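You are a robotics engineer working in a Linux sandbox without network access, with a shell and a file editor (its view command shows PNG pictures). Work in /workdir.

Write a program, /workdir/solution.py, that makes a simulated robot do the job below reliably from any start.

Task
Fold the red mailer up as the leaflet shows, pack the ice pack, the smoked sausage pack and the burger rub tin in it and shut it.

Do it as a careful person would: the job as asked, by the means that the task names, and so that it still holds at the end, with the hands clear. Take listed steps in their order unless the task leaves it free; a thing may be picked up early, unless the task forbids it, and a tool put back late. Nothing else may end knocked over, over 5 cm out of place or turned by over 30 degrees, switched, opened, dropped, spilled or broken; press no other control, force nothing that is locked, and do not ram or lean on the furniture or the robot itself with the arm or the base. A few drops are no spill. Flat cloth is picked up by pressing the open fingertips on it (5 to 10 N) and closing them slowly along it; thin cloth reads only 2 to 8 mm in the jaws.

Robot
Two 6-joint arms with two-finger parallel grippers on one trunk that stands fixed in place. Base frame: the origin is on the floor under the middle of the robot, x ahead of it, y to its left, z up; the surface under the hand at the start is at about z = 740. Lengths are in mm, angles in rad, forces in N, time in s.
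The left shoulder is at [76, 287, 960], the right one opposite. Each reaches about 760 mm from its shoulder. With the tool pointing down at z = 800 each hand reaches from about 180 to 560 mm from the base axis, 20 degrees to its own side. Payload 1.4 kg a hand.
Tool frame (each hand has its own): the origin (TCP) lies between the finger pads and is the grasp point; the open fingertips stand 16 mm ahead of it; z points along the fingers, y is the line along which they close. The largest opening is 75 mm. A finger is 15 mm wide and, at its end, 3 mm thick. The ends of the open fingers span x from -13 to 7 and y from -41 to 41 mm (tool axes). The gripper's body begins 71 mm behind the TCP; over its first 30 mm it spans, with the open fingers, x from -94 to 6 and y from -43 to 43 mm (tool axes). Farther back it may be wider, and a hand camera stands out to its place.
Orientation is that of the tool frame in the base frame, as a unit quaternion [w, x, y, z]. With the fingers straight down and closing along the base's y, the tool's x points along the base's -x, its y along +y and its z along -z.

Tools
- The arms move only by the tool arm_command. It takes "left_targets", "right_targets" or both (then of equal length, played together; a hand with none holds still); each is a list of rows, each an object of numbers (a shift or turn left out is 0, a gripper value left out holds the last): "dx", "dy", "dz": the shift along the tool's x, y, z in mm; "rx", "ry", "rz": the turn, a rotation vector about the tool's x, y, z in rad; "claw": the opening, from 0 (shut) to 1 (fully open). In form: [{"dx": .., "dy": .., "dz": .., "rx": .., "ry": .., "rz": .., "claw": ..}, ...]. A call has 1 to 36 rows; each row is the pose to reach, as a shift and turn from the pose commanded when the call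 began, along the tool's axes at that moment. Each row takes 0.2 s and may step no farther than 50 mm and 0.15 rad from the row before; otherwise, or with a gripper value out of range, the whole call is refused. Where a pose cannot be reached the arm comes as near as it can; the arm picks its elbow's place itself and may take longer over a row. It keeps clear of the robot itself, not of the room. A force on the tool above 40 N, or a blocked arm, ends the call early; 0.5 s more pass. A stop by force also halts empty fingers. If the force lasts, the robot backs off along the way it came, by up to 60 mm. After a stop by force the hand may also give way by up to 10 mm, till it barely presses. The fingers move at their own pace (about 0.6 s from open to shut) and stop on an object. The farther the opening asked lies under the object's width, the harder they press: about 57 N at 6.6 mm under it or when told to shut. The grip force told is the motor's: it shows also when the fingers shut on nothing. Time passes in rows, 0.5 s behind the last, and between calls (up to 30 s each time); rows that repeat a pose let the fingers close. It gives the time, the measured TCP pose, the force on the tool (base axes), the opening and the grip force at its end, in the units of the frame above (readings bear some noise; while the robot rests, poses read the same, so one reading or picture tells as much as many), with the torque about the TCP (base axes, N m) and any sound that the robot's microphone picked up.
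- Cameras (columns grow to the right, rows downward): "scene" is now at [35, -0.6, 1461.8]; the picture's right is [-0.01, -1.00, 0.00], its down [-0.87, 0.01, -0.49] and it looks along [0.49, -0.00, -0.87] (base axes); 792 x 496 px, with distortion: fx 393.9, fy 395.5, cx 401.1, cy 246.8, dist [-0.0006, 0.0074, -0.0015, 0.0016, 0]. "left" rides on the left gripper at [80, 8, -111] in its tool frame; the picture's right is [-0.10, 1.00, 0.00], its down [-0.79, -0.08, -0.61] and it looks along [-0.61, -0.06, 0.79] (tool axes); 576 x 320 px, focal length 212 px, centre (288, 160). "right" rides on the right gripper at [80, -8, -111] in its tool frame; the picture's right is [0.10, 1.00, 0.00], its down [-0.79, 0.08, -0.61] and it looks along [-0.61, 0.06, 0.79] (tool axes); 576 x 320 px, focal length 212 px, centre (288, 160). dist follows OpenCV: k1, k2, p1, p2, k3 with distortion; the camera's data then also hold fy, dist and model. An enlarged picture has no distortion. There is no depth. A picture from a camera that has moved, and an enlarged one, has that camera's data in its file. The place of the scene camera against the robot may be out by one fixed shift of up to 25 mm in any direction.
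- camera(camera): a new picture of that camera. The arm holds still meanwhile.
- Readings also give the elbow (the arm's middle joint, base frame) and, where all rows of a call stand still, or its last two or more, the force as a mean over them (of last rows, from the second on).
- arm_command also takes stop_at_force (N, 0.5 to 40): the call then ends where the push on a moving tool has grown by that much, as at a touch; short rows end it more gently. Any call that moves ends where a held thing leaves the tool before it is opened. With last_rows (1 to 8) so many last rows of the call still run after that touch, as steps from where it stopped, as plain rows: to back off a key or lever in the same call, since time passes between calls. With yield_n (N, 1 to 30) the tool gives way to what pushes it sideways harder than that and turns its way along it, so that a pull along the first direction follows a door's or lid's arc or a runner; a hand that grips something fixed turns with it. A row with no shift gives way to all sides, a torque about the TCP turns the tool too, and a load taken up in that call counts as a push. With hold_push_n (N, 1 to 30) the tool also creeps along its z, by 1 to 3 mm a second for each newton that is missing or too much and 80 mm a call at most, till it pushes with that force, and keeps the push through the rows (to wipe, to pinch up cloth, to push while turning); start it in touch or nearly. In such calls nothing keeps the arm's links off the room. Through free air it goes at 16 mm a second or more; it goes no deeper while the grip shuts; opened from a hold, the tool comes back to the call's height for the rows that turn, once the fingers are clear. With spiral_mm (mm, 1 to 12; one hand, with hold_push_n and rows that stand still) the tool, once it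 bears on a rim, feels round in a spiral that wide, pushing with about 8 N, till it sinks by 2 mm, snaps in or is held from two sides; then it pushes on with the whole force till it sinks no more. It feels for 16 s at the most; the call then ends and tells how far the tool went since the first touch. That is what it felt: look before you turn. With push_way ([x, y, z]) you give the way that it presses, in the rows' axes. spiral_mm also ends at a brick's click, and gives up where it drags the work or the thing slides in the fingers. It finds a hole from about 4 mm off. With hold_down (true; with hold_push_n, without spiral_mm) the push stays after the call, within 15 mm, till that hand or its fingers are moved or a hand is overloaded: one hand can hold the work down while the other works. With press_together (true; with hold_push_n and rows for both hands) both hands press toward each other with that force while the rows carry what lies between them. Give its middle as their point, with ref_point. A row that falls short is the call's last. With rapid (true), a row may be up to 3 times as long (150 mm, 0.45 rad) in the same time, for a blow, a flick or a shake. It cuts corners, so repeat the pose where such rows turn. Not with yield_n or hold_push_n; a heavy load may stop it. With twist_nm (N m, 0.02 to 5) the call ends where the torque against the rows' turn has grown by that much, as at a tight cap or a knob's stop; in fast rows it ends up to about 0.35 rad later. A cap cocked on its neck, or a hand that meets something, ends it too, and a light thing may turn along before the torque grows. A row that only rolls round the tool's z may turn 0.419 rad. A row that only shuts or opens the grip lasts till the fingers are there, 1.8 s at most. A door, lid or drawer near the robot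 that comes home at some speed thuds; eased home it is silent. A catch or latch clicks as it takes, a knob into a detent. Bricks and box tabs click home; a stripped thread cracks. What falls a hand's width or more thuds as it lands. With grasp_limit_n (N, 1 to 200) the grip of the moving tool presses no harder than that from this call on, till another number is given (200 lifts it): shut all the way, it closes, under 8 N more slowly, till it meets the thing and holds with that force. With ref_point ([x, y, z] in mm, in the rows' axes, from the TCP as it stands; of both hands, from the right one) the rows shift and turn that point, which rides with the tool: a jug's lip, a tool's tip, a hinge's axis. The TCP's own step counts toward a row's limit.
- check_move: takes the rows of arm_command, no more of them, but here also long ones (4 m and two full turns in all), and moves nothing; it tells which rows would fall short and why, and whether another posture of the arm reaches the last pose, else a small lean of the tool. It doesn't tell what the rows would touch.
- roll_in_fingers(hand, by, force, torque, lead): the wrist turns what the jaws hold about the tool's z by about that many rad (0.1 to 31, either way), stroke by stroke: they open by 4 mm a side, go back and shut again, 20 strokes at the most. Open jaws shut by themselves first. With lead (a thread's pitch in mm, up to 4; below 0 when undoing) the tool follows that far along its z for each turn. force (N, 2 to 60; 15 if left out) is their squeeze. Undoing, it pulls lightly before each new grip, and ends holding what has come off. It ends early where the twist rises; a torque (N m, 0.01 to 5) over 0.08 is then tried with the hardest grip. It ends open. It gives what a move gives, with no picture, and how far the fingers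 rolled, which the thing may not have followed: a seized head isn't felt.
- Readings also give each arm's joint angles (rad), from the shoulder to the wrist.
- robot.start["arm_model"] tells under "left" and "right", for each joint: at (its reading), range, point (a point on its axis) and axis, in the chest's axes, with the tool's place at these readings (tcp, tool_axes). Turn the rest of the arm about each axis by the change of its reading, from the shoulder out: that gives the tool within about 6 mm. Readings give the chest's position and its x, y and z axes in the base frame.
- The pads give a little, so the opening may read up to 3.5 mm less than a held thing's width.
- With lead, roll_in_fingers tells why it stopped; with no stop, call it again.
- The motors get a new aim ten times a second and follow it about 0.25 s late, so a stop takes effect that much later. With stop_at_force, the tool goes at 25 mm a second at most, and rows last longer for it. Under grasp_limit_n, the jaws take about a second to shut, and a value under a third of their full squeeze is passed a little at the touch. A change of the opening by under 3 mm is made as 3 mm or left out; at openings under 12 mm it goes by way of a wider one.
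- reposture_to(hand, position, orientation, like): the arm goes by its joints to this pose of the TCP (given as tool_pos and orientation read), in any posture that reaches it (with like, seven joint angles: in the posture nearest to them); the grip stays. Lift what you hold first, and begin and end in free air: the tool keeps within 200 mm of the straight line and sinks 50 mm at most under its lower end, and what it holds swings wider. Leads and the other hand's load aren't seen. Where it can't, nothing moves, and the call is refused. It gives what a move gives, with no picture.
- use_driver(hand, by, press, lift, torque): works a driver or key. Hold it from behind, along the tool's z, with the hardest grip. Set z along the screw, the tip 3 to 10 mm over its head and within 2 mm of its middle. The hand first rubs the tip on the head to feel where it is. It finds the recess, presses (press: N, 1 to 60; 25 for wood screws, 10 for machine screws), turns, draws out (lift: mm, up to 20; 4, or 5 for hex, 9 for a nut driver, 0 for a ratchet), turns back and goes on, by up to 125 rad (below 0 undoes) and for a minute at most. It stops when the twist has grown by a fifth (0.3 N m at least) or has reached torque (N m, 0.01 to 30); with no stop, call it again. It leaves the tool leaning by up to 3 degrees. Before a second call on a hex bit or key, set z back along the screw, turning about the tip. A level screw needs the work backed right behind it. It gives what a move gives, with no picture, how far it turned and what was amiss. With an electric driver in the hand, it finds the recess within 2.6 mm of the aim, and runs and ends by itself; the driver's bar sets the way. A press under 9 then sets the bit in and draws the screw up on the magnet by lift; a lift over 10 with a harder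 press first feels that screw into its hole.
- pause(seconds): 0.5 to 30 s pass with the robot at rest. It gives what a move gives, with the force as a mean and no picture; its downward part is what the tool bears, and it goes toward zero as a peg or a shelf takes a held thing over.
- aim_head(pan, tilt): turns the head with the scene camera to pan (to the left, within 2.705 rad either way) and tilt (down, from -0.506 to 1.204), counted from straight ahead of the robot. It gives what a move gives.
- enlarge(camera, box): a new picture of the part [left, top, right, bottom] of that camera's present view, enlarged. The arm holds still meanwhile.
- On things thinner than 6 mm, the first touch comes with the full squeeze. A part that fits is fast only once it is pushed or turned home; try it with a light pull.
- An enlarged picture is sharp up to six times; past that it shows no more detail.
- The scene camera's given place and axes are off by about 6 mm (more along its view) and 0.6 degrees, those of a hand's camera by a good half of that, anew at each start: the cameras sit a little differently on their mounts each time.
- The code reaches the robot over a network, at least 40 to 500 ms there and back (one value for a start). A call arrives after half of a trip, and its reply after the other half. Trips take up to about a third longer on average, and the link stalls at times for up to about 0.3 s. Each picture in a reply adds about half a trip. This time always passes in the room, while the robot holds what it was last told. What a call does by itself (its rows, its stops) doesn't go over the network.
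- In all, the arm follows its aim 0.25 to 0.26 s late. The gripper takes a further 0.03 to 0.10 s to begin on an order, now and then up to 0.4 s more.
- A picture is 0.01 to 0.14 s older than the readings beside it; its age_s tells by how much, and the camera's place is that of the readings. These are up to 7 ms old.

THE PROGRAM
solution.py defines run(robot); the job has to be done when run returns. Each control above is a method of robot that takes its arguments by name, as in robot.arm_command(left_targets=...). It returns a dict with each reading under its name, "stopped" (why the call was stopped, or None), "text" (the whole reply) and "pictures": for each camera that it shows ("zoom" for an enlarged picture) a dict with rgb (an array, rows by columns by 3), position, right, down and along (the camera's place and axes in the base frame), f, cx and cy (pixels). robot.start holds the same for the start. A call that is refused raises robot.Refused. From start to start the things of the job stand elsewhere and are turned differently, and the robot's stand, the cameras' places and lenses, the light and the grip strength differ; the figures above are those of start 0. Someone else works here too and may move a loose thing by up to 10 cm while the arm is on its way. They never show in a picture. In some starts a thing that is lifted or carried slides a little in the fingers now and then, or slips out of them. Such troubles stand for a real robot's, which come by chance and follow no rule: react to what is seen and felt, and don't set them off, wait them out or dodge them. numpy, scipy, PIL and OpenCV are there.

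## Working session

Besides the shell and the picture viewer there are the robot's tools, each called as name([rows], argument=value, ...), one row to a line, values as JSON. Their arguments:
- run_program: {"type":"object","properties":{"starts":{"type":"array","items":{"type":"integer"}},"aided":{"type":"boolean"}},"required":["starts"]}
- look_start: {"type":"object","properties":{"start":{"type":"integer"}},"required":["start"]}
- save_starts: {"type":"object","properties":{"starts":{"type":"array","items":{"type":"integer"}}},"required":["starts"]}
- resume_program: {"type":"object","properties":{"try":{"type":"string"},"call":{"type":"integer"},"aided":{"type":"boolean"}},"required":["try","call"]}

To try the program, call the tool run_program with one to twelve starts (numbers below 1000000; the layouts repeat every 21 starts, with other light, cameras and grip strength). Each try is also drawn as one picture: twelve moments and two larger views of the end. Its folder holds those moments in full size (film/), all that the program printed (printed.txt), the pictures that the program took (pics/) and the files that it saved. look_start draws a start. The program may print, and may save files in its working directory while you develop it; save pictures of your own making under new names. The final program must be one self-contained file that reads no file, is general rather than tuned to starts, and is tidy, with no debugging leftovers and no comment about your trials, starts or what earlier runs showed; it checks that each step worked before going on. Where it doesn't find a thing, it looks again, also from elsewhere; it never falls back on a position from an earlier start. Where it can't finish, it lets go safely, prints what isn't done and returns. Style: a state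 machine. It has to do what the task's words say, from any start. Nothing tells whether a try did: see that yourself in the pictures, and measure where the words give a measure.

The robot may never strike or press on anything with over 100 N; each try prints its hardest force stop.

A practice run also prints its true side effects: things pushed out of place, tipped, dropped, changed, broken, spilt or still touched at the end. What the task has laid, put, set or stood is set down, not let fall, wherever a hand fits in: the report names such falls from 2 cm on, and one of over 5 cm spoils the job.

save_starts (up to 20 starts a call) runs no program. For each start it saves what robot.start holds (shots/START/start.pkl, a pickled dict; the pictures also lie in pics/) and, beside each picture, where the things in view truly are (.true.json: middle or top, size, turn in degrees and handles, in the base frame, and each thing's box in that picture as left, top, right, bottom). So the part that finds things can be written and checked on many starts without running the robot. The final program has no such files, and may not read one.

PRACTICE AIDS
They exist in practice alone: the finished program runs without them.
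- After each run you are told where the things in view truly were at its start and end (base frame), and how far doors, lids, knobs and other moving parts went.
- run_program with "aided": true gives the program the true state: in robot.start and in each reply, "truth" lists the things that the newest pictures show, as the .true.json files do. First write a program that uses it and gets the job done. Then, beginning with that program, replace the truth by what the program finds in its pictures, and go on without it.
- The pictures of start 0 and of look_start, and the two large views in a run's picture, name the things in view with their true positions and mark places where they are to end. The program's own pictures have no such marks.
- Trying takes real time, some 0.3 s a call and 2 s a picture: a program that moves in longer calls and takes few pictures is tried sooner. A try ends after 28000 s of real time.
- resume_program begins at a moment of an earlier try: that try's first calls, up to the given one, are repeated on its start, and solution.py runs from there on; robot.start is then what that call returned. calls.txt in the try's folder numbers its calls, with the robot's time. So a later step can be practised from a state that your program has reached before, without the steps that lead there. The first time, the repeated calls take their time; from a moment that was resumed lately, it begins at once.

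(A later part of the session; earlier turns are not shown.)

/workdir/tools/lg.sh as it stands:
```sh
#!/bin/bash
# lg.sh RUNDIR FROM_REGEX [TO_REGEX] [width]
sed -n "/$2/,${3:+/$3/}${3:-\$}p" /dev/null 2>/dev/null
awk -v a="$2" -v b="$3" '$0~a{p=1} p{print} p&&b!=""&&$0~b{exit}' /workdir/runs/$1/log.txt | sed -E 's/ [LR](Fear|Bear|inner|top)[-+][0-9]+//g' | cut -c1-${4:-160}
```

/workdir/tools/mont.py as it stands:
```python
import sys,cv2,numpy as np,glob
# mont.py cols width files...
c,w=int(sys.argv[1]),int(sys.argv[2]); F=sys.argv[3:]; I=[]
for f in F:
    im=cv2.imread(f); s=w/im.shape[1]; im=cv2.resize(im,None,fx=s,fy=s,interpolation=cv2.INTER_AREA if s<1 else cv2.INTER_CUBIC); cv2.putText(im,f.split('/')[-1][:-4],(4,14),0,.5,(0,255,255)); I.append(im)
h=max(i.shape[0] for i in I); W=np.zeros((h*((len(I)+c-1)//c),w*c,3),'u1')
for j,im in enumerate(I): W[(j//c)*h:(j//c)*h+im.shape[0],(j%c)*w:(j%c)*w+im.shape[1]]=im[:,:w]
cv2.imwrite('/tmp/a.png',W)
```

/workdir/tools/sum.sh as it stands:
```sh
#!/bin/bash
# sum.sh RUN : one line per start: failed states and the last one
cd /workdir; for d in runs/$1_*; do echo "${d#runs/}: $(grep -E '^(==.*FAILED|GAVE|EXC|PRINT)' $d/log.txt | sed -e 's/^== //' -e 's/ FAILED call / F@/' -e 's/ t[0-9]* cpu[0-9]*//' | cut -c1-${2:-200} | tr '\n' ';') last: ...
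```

```bash
cd /workdir; tools/sum.sh 067 100 | cut -c1-220; for d in runs/067_*; do echo -n "${d:9}: "; grep -h -E "side view" $d/log.txt | awk '{printf "%s ",$5}'; grep -c " press [0-9]* o" $d/log.txt; done | tr '\n' ';'; echo; tools/lg.sh 067_start27 "== square|== survey" "== clear" 150 | head -20; tools/lg.sh 067_start27 "== pack sausage" "" 150 | head -24; grep -h -B2 -A2 "STOP.*force" runs/067_start21/log.txt | cut -c1-150
```

```text
067_start21:  last: press_home ok call 931 t1016 cpu1
067_start22:  last: press_home ok call 932 t971 cpu1
067_start23:  last: press_home ok call 904 t1055 cpu1
067_start24:  last: press_home ok call 934 t946 cpu1
067_start25:  last: press_home ok call 888 t977 cpu0
067_start27: pack tin F@715;pack tin F@728;pack tin F@741;pack tin F@754;pack tin F@767;GAVE UP; last: pack tin FAILED call 767 t886 cpu1
067_start28:  last: press_home ok call 898 t1269 cpu2
067_start29:  last: press_home ok call 903 t1040 cpu1
067_start34: pack ice F@625;pack ice F@655;pack tin F@745; last: press_home ok call 966 t1015 cpu1
067_start35:  last: press_home ok call 914 t971 cpu1
067_start39: back_ear right F@337; last: press_home ok call 964 t1192 cpu1
067_start40:  last: press_home ok call 911 t1160 cpu1
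start21: 90 2;start22: 90 2;start23: 90 2;start24: 90 2;start25: 90 2;start27: 4;start28: 90 5;start29: 90 2;start34: 88 3;start35: 90 2;start39: 90 2;start40: 90 2;
== survey ok call 81 t99 cpu4
82 look d0.4,0.1,-0.0  ag1.00 | @392,52,1,-2 t0 ice@406,-323,9,164 t0 smo@301,390,9,46 t0 bur@539,-234,9,97 t0
83 search ice 1.22 d-2,1,-1 @405,-323,163
84 search smo 1.17 d3,0,0 @305,391,46
85 search bur 0.93 d-3,0,-1 @537,-234,96
89 r aside ice (array([ 400., -380.]), -13) at -88,581,242 err -0,0,-1 F -2,-4,-3 w75/0 | 
94 search ice 1.16 d-2,2,-1 @405,-322,163
94 r over 1.16 [-0.  1.] at 5,367,64 err 0,-1,1 F 0,0,0 w75/0 | 
101 r picked at 32,374,7 err 0,-1,0 F 0,2,0 w55/15 | 
113 r placed at 27,431,7 err -2,-0,0 F 1,0,2 w55/16 | ice@399,-380,9,167 t0
121 r aside bur (array([ 540., -340.]), -5) at -97,564,241 err 0,-2,-3 F -1,-2,-3 w75/0 | 
126 search bur 0.33  
126 r over 0.33 None at 162,307,65 err 0,2,2 F 1,0,0 w75/0 | 
130 look d0.3,0.1,-0.0  ag1.00 | 
131 search ice 1.22 d-2,2,-1 @397,-379,166
132 search smo 1.16 d3,0,0 @305,391,46
133 search bur 0.93 d-3,0,-1 @537,-234,96
137 r aside bur (array([ 540., -340.]), -5) at -96,565,243 err 2,-1,-1 F -1,-1,-1 w75/0 | 
142 search bur 0.34  
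142 r over 0.34 None at 164,308,64 err 1,2,2 F -0,-0,-0 w75/0 | 
== pack sausage ok call 702 t823 cpu1
703 look d0.4,0.7,-0.8 ag1.00 | 
704 search bur 0.91 d-3,0,-1 @537,-234,96
710 search bur 0.32  
710 r over 0.32 None at 131,271,65 err 1,1,2 F 1,1,1 w75/0 | 
714 look d0.3,0.7,-0.8 ag1.00 | 
715 search bur 0.21  
715 r inbox bur 0.21 None at -153,500,244 err 3,-0,-0 F 2,0,1 w75/0 | 
== pack tin FAILED call 715 t836 cpu1
716 look d0.4,0.7,-0.8 ag1.00 | 
717 search bur 0.91 d-3,-1,-1 @537,-235,96
723 search bur 0.31  
723 r over 0.31 None at 132,272,67 err 3,1,4 F 0,1,0 w75/0 | 
727 look d0.4,0.7,-0.8 ag1.00 | 
728 search bur 0.21  
728 r inbox bur 0.21 None at -153,500,244 err 3,-1,-1 F 2,2,2 w75/0 | 
== pack tin FAILED call 728 t848 cpu1
729 look d0.4,0.7,-0.8 ag1.00 | 
730 search bur 0.90 d-3,-1,-1 @537,-235,96
736 search bur 0.34  
736 r over 0.34 None at 131,273,66 err 1,2,4 F 0,0,1 w75/0 | 
740 look d0.3,0.7,-0.8 ag1.00 | 
741 search bur 0.21  
741 r inbox bur 0.21 None at -153,500,244 err 3,-0,-1 F 4,1,2 w75/0 | 
510 look d0.7,-0.2,0.5 LFear+8 Ltop+4 RFear+7 RBear-6 Rtop-7 Rinner+9 ag1.00 | back=89
== leave_side right ok call 510 t558 cpu0
  STOP 518  2 (right hand): the force on the tool passed its limit at 40 N (the readings are from after the stop); the commanded pose is now the measu
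522 r holds at -36,106,78 err -0,-0,-0 F 0,-0,-0 w13/0 | 
== hold_side right ok call 522 t568 cpu0
```

```bash
cd /workdir; tools/lg.sh 067_start34 "== leave_sides" "== pack tin ok" 140 | cut -c1-130 | head -48; grep -h -A12 "== leave_side right" runs/067_start21/log.txt | head -0; sed -n '511,522p' runs/067_start21/calls.txt | cut -c1-160; python3 tools/mont.py 3 500 runs/067_start27/0710_bur.jpg runs/067_start27/0704_bur.jpg runs/067_start27/0094_ice.jpg $(ls runs/067_start34/06[12]*_ice.jpg runs/067_start34/06[3-5]*_ice.jpg | head -6)
```

```text
== leave_sides ok call 591 t629 cpu0
592 look d0.9,-0.4,-0.0 ag1.00 | 
593 search ice 1.25 d-5,4,0 @627,-324,112
597 r aside ice (array([ 440., -340.]), -6) at -148,495,243 err -1,-1,-2 F -0,-0,-3 w75/0 | 
602 search ice 0.98 d0,-2,0 @632,-330,112
602 r over 0.98 [7. 2.] at 209,294,60 err 1,-0,4 F 1,0,1 w75/0 | 
609 r picked at 226,337,5 err -0,-1,-3 F -1,-0,-0 w55/17 | 
621 r placed at 30,336,6 err -3,-1,-2 F -1,-0,1 w55/17 | ice@437,-339,9,-6 t0
== pack ice FAILED call 625 t656 cpu1
626 look d0.9,-0.4,-0.0 ag1.00 | 
627 search ice 1.26 d-5,3,1 @433,-337,174
633 search ice 1.13 d-4,1,1 @434,-339,174
633 r over 1.13 [ 1. -2.] at 1,331,65 err 1,1,3 F -0,-1,1 w75/0 | 
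640 r picked at 30,337,9 err 1,0,2 F -2,-1,2 w55/16 | 
  STOP 644  11 (right hand): LEFT
654 look d0.9,-0.4,-0.0 ag1.00 | ice@415,-317,9,39 t0
655 search ice 0.03  
655 r inbox ice 0.03 None at -145,495,243 err 2,-1,-1 F 3,2,2 w75/0 | 
== pack ice FAILED call 655 t681 cpu1
656 look d1.0,-0.4,-0.0 ag1.00 | 
657 search ice 1.25 d-4,1,-1 @412,-317,38
663 search ice 1.13 d-3,-0,0 @413,-318,40
663 r over 1.13 [ 0. -1.] at -13,330,65 err 3,2,2 F 0,-1,1 w75/0 | 
670 r picked at 9,315,8 err 1,1,1 F 1,0,1 w55/17 | 
682 r placed at 1,2,19 err -1,2,6 F -1,1,5 w54/16 | ice@390,-4,16,92 t9
689 look d1.1,0.1,-0.3 ag1.00 | @386,-5,1,2 t0 ice@389,-5,12,92 t0
690 search ice 1.19 d0,-2,0 @390,-7,93
690 r inbox ice 1.19 [ 2. -2.  3.] at -141,496,244 err 1,-0,-0 F -1,-2,-2 w74/0 | 
== pack ice ok call 690 t713 cpu1
691 look d1.1,0.1,-0.3 ag1.00 | 
692 search smo 1.29 d-1,-4,-1 @446,379,144
698 search smo 0.93 d0,-2,-2 @447,381,142
698 l over 0.93 [-0.  2.] at 55,400,65 err 1,2,2 F -0,1,0 w75/0 | 
703 l picked at 77,384,6 err 1,0,-0 F -1,0,1 w43/11 | 
717 l placed at -3,0,32 err -3,2,0 F -2,2,3 w42/10 | smo@382,-5,33,-87 t9
724 look d1.1,0.0,-0.3 ag1.00 | smo@382,-5,30,-87 t0
725 search smo 1.25 d-2,-1,89 @381,-7,2
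725 r inbox smo 1.25 [-7. -1. 21.] at -141,497,245 err 1,1,0 F 0,-1,-1 w74/0 | 
== pack sausage ok call 725 t745 cpu1
726 look d1.1,0.1,-0.3 ag1.00 | 
727 search bur 0.95 d0,0,-0 @339,-409,130
733 search bur 0.99 d2,-3,-0 @341,-412,130
733 r over 0.99 [ 4. -0.] at -81,380,64 err 2,1,2 F 0,1,1 w74/0 | 
738 r picked at -64,403,7 err 0,-1,1 F -1,-1,0 w0/0 | bur@350,-476,9,-56 t0
744 look d1.1,0.1,-0.3 ag1.00 | 
745 search bur 0.25  
745 r inbox bur 0.25 None at -142,498,242 err 0,1,-3 F -1,-1,-1 w75/0 | 
== pack tin FAILED call 745 t766 cpu1
511 559.0 s check_move
512 561.0 s arm_command
513 561.2 s check_move
514 562.0 s arm_command
515 562.1 s check_move
516 563.8 s arm_command
517 563.9 s check_move
518 565.0 s arm_command
519 565.8 s reposture_to
520 566.7 s reposture_to
521 566.8 s check_move
522 568.2 s arm_command
```

View /tmp/a.png

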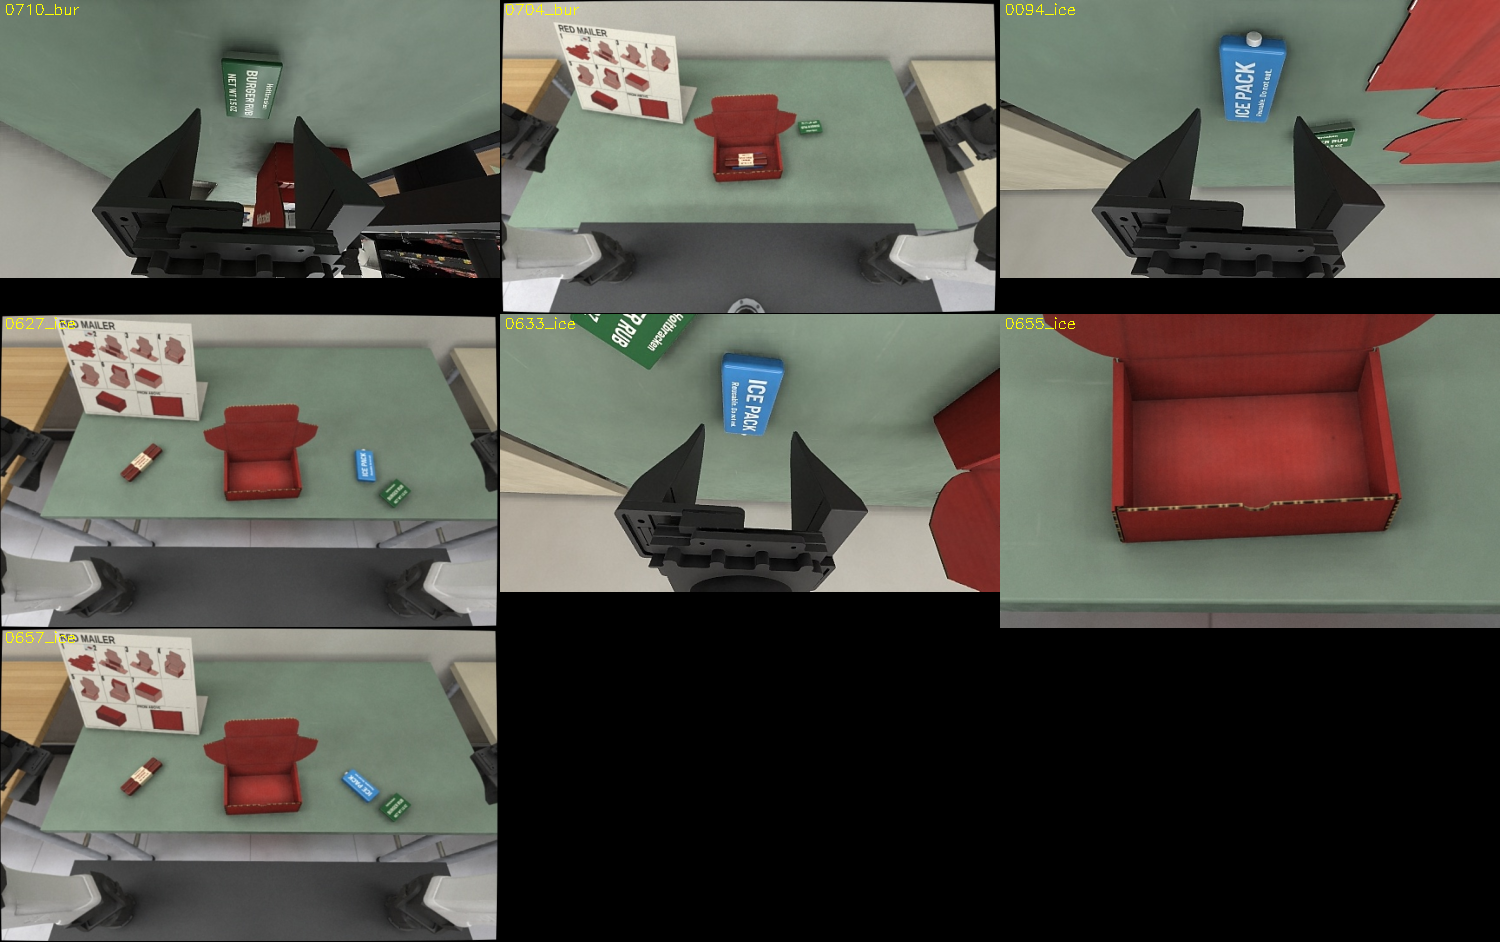

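```bash
cd /workdir; ls; ls src; wc -l src/*; cat tools/mk3.sh
```

```text
__pycache__
dev
pics
runs
shots
solution.py
src
start0
tools
__pycache__
a_math.py
b_arm.py
c0_mailer.py
c_view.py
c_wfit.py
c_xitems.py
d_body.py
e_hand.py
f_sight.py
g_job.py
h_run.py
      0 src/__pycache__
     95 src/a_math.py
    128 src/b_arm.py
     56 src/c0_mailer.py
    165 src/c_view.py
    157 src/c_wfit.py
     70 src/c_xitems.py
    175 src/d_body.py
    177 src/e_hand.py
    164 src/f_sight.py
    768 src/g_job.py
     89 src/h_run.py
   2044 total
#!/bin/bash
# mk3.sh UNTIL_STATE [-r "RUNDIR:CALL ..." [FROM_STATE]]
cd /workdir; U=$1; shift; R="RESUME=None"; F=""
if [ "$1" = -r ]; then R=$(python3 -c "
import glob,base64,zlib,sys
print('RESUME=',[base64.b64encode(zlib.compress(open(glob.glob('runs/%s*/ck%s.pk'%tuple(a.split(':')))[0],'rb').read())) for a in '$2'.split()])"); F=$3; fi
(cat $(ls src/*.py | LC_ALL=C sort) dev/h3.py $X; echo "UNTIL='$U'; FROM='$F'"; echo "$R") > solution.py; python3 -m py_compile solution.pywc: src/__pycache__: Is a directory
```

```bash
cd /workdir; cat src/c_xitems.py src/f_sight.py
```

```text
# ---------------------------------------------------------------- the things to pack

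def rectangle(length, width):
    return np.array([(a * length / 2, b * width / 2, 0) for a, b in ((1, 1), (-1, 1), (-1, -1), (1, -1))])


def filled(shape, corners):
    corners = np.round(np.clip(corners, -4000, 4000) * 16).astype("i4")
    return cv2.fillPoly(np.zeros(shape, "u1"), [corners], 1, shift=4).astype("f4")


class Item:
    """A thing to pack: its size, its colour, and the pose of the middle of its underside, with x along it."""

    height = 18.0

    def __init__(self, name, length, width, tint, band=0.0):
        self.name, self.length, self.width, self.band = name, length, width, band
        self.tint, self.pose = vec(*tint), None

    def outline(self, pose=None, margin=0.0):
        return (pose or self.pose)(rectangle(self.length + 2 * margin, self.width + 2 * margin))

    def coloured(self, rgb, table_colour):
        """Where a picture has this thing's colour, be it paled by its white print."""
        tints, way = chroma(rgb) - chroma(table_colour), self.tint - chroma(table_colour)
        share = tints @ way / (way @ way)
        aside = np.linalg.norm(tints - share[..., None] * way, axis=-1)
        return (share > 0.42) & (share < 1.4) & (aside < 0.08) & (rgb.sum(-1) > 50)

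    def match(self, view, table_colour, middle, reach, cell, yaws):
        half = int(96 / cell)
        xs, ys = (np.arange(m - r - half * cell, m + r + half * cell + 1, cell) for m, r in zip(middle, reach))
        top = view.top_view(xs, ys, middle[2] + 0.75 * self.height)
        own = self.coloured(top, table_colour).astype("f4")
        bare = (is_table(top, table_colour, 0.06) | (redness(top) > 0.25)) * (1 - own)
        best = (None, -np.inf)
        for yaw in yaws:
            def patch(length, width):
                return filled((2 * half + 1,) * 2, (rectangle(length, width) @ rz(yaw).T)[:, 1::-1] / cell + half)

            whole, band = patch(self.length, self.width), patch(self.band, self.width) * (self.band > 0)
            ring = patch(self.length + 30, self.width + 30) - patch(self.length + 8, self.width + 8)
            body, band, ring, whole = (m / (m.sum() + 1) for m in (whole * (1 - band), band, ring, whole))
            match = (cv2.matchTemplate(own, body - ring - 0.5 * band, cv2.TM_CCORR)
                     + cv2.matchTemplate(bare, 0.4 * (ring - whole), cv2.TM_CCORR))
            i, j = np.unravel_index(match.argmax(), match.shape)
            if match[i, j] > best[1]:
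                best = (Pose([xs[i + half], ys[j + half], middle[2]], rz(yaw)), match[i, j])
        return best

    def search(self, view, table_colour, middle, reach, least):
        """The thing's pose, if it shows within reach (along x and y) of middle."""
        pose, _ = self.match(view, table_colour, middle, reach, 3.0, range(0, 180, 8))
        pose, self.score = self.match(view, table_colour, pose.p, (6, 6), 1.0, pose.yaw() + np.arange(-7.5, 8, 1.5))
        return pose if self.score > least else None


class Band(Item):
    """The pale band round the sausages, which shows in the red box where they do not."""

    def coloured(self, rgb, table_colour):
        return (np.abs(chroma(rgb) - self.tint) < (0.09, 0.06)).all(-1) & (rgb.sum(-1) > 150)


def make_items():
    return [Item("ice pack", 108, 55, (-0.18, 0.15)), Item("smoked sausage pack", 145, 45, (0.22, -0.03), 48),
            Item("burger rub tin", 85, 54, (-0.25, -0.18))]


# ---------------------------------------------------------------- what the robot knows of the table

# Poses of the left hand from which its camera sees the blank: place, then pitch, roll and turn.
SURVEY = ((370, 240, 820, 5, -45, -85), (320, 200, 870, -30, -15, -125), (340, 0, 870, -45, -50, -115),
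          (430, 60, 840, -50, -45, -65), (330, 110, 890, -35, -15, -30), (290, 110, 840, -30, -35, 55),
          (370, 40, 830, -50, 20, 45), (440, 20, 840, 5, -10, 20), (310, 210, 870, 20, -45, 35),
          (380, 80, 900, -10, -10, -40), (460, 30, 900, -25, 20, -120))
GAZES = ((0.0, 1.08), (0.4, 1.0), (-0.4, 1.0))
MIDDLE = vec(450, 0, TABLE)


class Mailer:
    """What is known of the mailer: its frame and the angles of its creases."""

    def __init__(self):
        self.pose = None
        self.angles = dict.fromkeys(CREASES, 0.0)

    def state(self):
        return np.r_[self.pose.p[:2], self.pose.yaw(), [self.angles[name] for name in CREASES]]

    def off(self, pose):
        """How far (mm, degrees) the mailer lies from a pose."""
        return np.linalg.norm(self.pose.p - pose.p), abs(wrap(self.pose.yaw() - pose.yaw()))


class Sight:
    """Finds things with the cameras, and learns from the flat blank how the cameras and arms truly lie."""

    def __init__(self, body, mailer):
        self.body, self.mailer = body, mailer
        self.gaze = self.table_colour = self.fit = None

    def aim_head(self, gaze):
        self.body.robot.aim_head(pan=gaze[0], tilt=gaze[1])
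        return self.body.scene()

    def find_blank(self):
        body = self.body
        body.head_turn, body.head_shift = np.eye(3), np.zeros(3)
        for self.gaze in GAZES:
            blank, match = search_blank(self.aim_head(self.gaze))
            view = body.scene(blank(EDGE_POINTS))
            camera, _, count = fit_blank(view, blank)
            if match > 0.5 and count > 120:
                break
        else:
            return False
        turn = np.degrees(logm(camera.R @ view.pose.R.T)[2])
        level = Pose(view.pose.p * (1 - UP), rz(-turn)) * Pose(-camera.p * (1 - UP), np.eye(3))
        self.mailer.pose, camera = level * blank, level * camera
        body.head_shift, body.head_turn = camera.p - view.pose.p, view.pose.R.T @ camera.R
        beside = view.at(camera).project(self.mailer.pose(EDGE_POINTS + 15 * EDGE_NORMALS))
        self.table_colour = np.nanmedian([sample(view.rgb[..., c].astype("f4"), beside) for c in range(3)], 1)
        body.scene()
        return True

    def calibrate(self, hand):
        """Look at the blank from many postures. Tells whether the sightings agree."""
        body, name, arm, shots = self.body, hand.name, self.body.arm[hand.name], []

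        def sight(view, q, read):
            expected = arm.true_pose(q, read) * arm.true_mount(view.mount)
            camera, spread, count = fit_blank(view.at(expected), self.mailer.pose)
            if count > 50:
                arm.sightings.append((q, read, view.mount, camera, spread))

        arm.sightings, arm.tip_sightings = [], []
        for x, y, z, pitch, roll, turn in SURVEY:
            try:
                hand.move(Goal(hand.own(Pose([x, y, z], ry(pitch) @ rx(roll) @ rz(turn) @ DOWN)), 75), step=45, rest=1)
            except OutOfReach:
                continue
            shots.append((body.hand_view(name), body.joints(name), body.read(name)))
            sight(*shots[-1])
            body.recalibrate(name)
        hand.move(hand.own(Pose([350, 250, 950], ry(-12) @ DOWN)), hand.parking, step=45)
        views = [shot[0] for shot in shots]
        tips = find_fingertips(views, views[0].mount) if views else None
        if tips is not None:
            arm.tip_sightings.append((views[0].at(None), views[0].mount, FINGERTIPS, tips))
        for _ in range(2):
            arm.sightings = []
            for shot in shots:
                sight(*shot)
            body.recalibrate(name)
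        misses = [np.linalg.norm(seen.p - (arm.true_pose(q, read) * arm.true_mount(mount)).p)
                  for q, read, mount, seen, _ in arm.sightings]
        hand.note("misses %s" % np.round(misses, 1))
        return sum(miss < 4 for miss in misses) >= 7

    def recentre(self):
        """Shift the common frame to where the arms reckon their hands to be."""
        body = self.body
        shift = (1 - UP) * np.mean([read.p - arm.true_pose(q, read).p
                                    for arm in body.arm.values() for q, read, *_ in arm.sightings], 0)
        self.mailer.pose, body.head_shift = self.mailer.pose.shifted(shift), body.head_shift + shift
        for name, arm in body.arm.items():
            arm.terms[22:25] += shift
            body.goal[name].pose = body.goal[name].pose.shifted(shift)
        body.scene()

    def look(self, expected=None, slack=1.0):
        """Measure the mailer anew. expected gives, for the creases that may have moved, a guess and its spread."""
        mailer = self.mailer
        guess, spread = mailer.state(), np.r_[vec(6, 6, 2) * slack, np.full(len(CREASES), 3.0)]
        for name, (angle, unsure) in (expected or {}).items():
            k = 3 + CREASES.index(name)
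            guess[k], spread[k] = angle, unsure
        around = np.vstack(Shape(guess).outlines + [mailer.pose(rectangle(300, 420))])
        fit = MailerFit(self.body.scene(np.vstack([around + 30 * way for way in (U, -U, V, -V)])), self.table_colour)
        state, _ = fit.fit(guess, spread)
        if fit.agreement(state) < 0.93:
            wide = MailerFit(self.body.scene(), self.table_colour)
            guess = wide.search(guess)
            fit = MailerFit(self.body.scene(np.vstack(Shape(guess).outlines)), self.table_colour)
            state, _ = fit.fit(guess, np.maximum(spread, np.r_[8, 8, 3, np.full(len(CREASES), 8)]))
        mailer.pose = Pose([*state[:2], TABLE], rz(state[2]))
        mailer.angles.update(zip(CREASES, state[3:]))
        self.last = (fit, guess, spread, state)
        self.fit = fit

    def front_edge_shows(self):
        """Whether the last look showed the front wall's cut edge, which a tuck that hangs outside hides."""
        edge = np.array([(-66.5, side * v, 69) for side in (1, -1) for v in range(15, 70, 2)])
        lines = [self.fit.view.project(self.mailer.pose(edge + U * shift)) for shift in range(-4, 5)]
        return max(np.nanmean(sample(self.fit.tan, line)) for line in lines) > 0.1

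    def lid_from_side(self, hand):
        """The lid's angle, from a hand's camera beside the box. From above, a lid ajar has the outline of a shut one."""
        view, state, k = self.body.hand_view(hand.name), self.mailer.state(), 3 + CREASES.index("lid")
        votes = np.where(redness(view.rgb.astype("f4")) > 0.2, 1, -1)
        self.side = view
        return max(range(90, -1, -2), key=lambda lid: (Shape(np.r_[state[:k], lid, state[k + 1:]]).mask(view) * votes).sum())

    def find(self, item):
        """Look for a thing all over the table, if need be with the head turned."""
        least = 0.85 if item.band else 0.65
        pose = item.search(self.body.scene(), self.table_colour, MIDDLE, (300, 680), least)
        if pose is None:
            for gaze in GAZES:
                pose = pose or item.search(self.aim_head(gaze), self.table_colour, MIDDLE, (330, 760), least)
            self.aim_head(self.gaze)
        item.pose = pose
        return pose is not None

    def find_below(self, hand, item):
        """The pose of a thing that the hand has come over, from the hand's camera."""
        pose = item.search(self.body.hand_view(hand.name), self.table_colour, item.pose.p, (60, 60), 0.5)
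        if pose is not None and pose.R[:, 0] @ item.pose.R[:, 0] < 0:
            pose = pose * Pose(np.zeros(3), rz(180))
        return pose

    def colours(self, points):
        """The colours that the last whole picture has at these points."""
        view = self.body.whole
        pixels = view.project(points)
        return np.nan_to_num(np.stack([sample(view.rgb[..., c].astype("f4"), pixels) for c in range(3)], -1))

    def bare(self, points):
        colours = self.colours(points)
        return is_table(colours, self.table_colour, 0.05) & (colours.sum(-1) < 1.3 * self.table_colour.sum())
```

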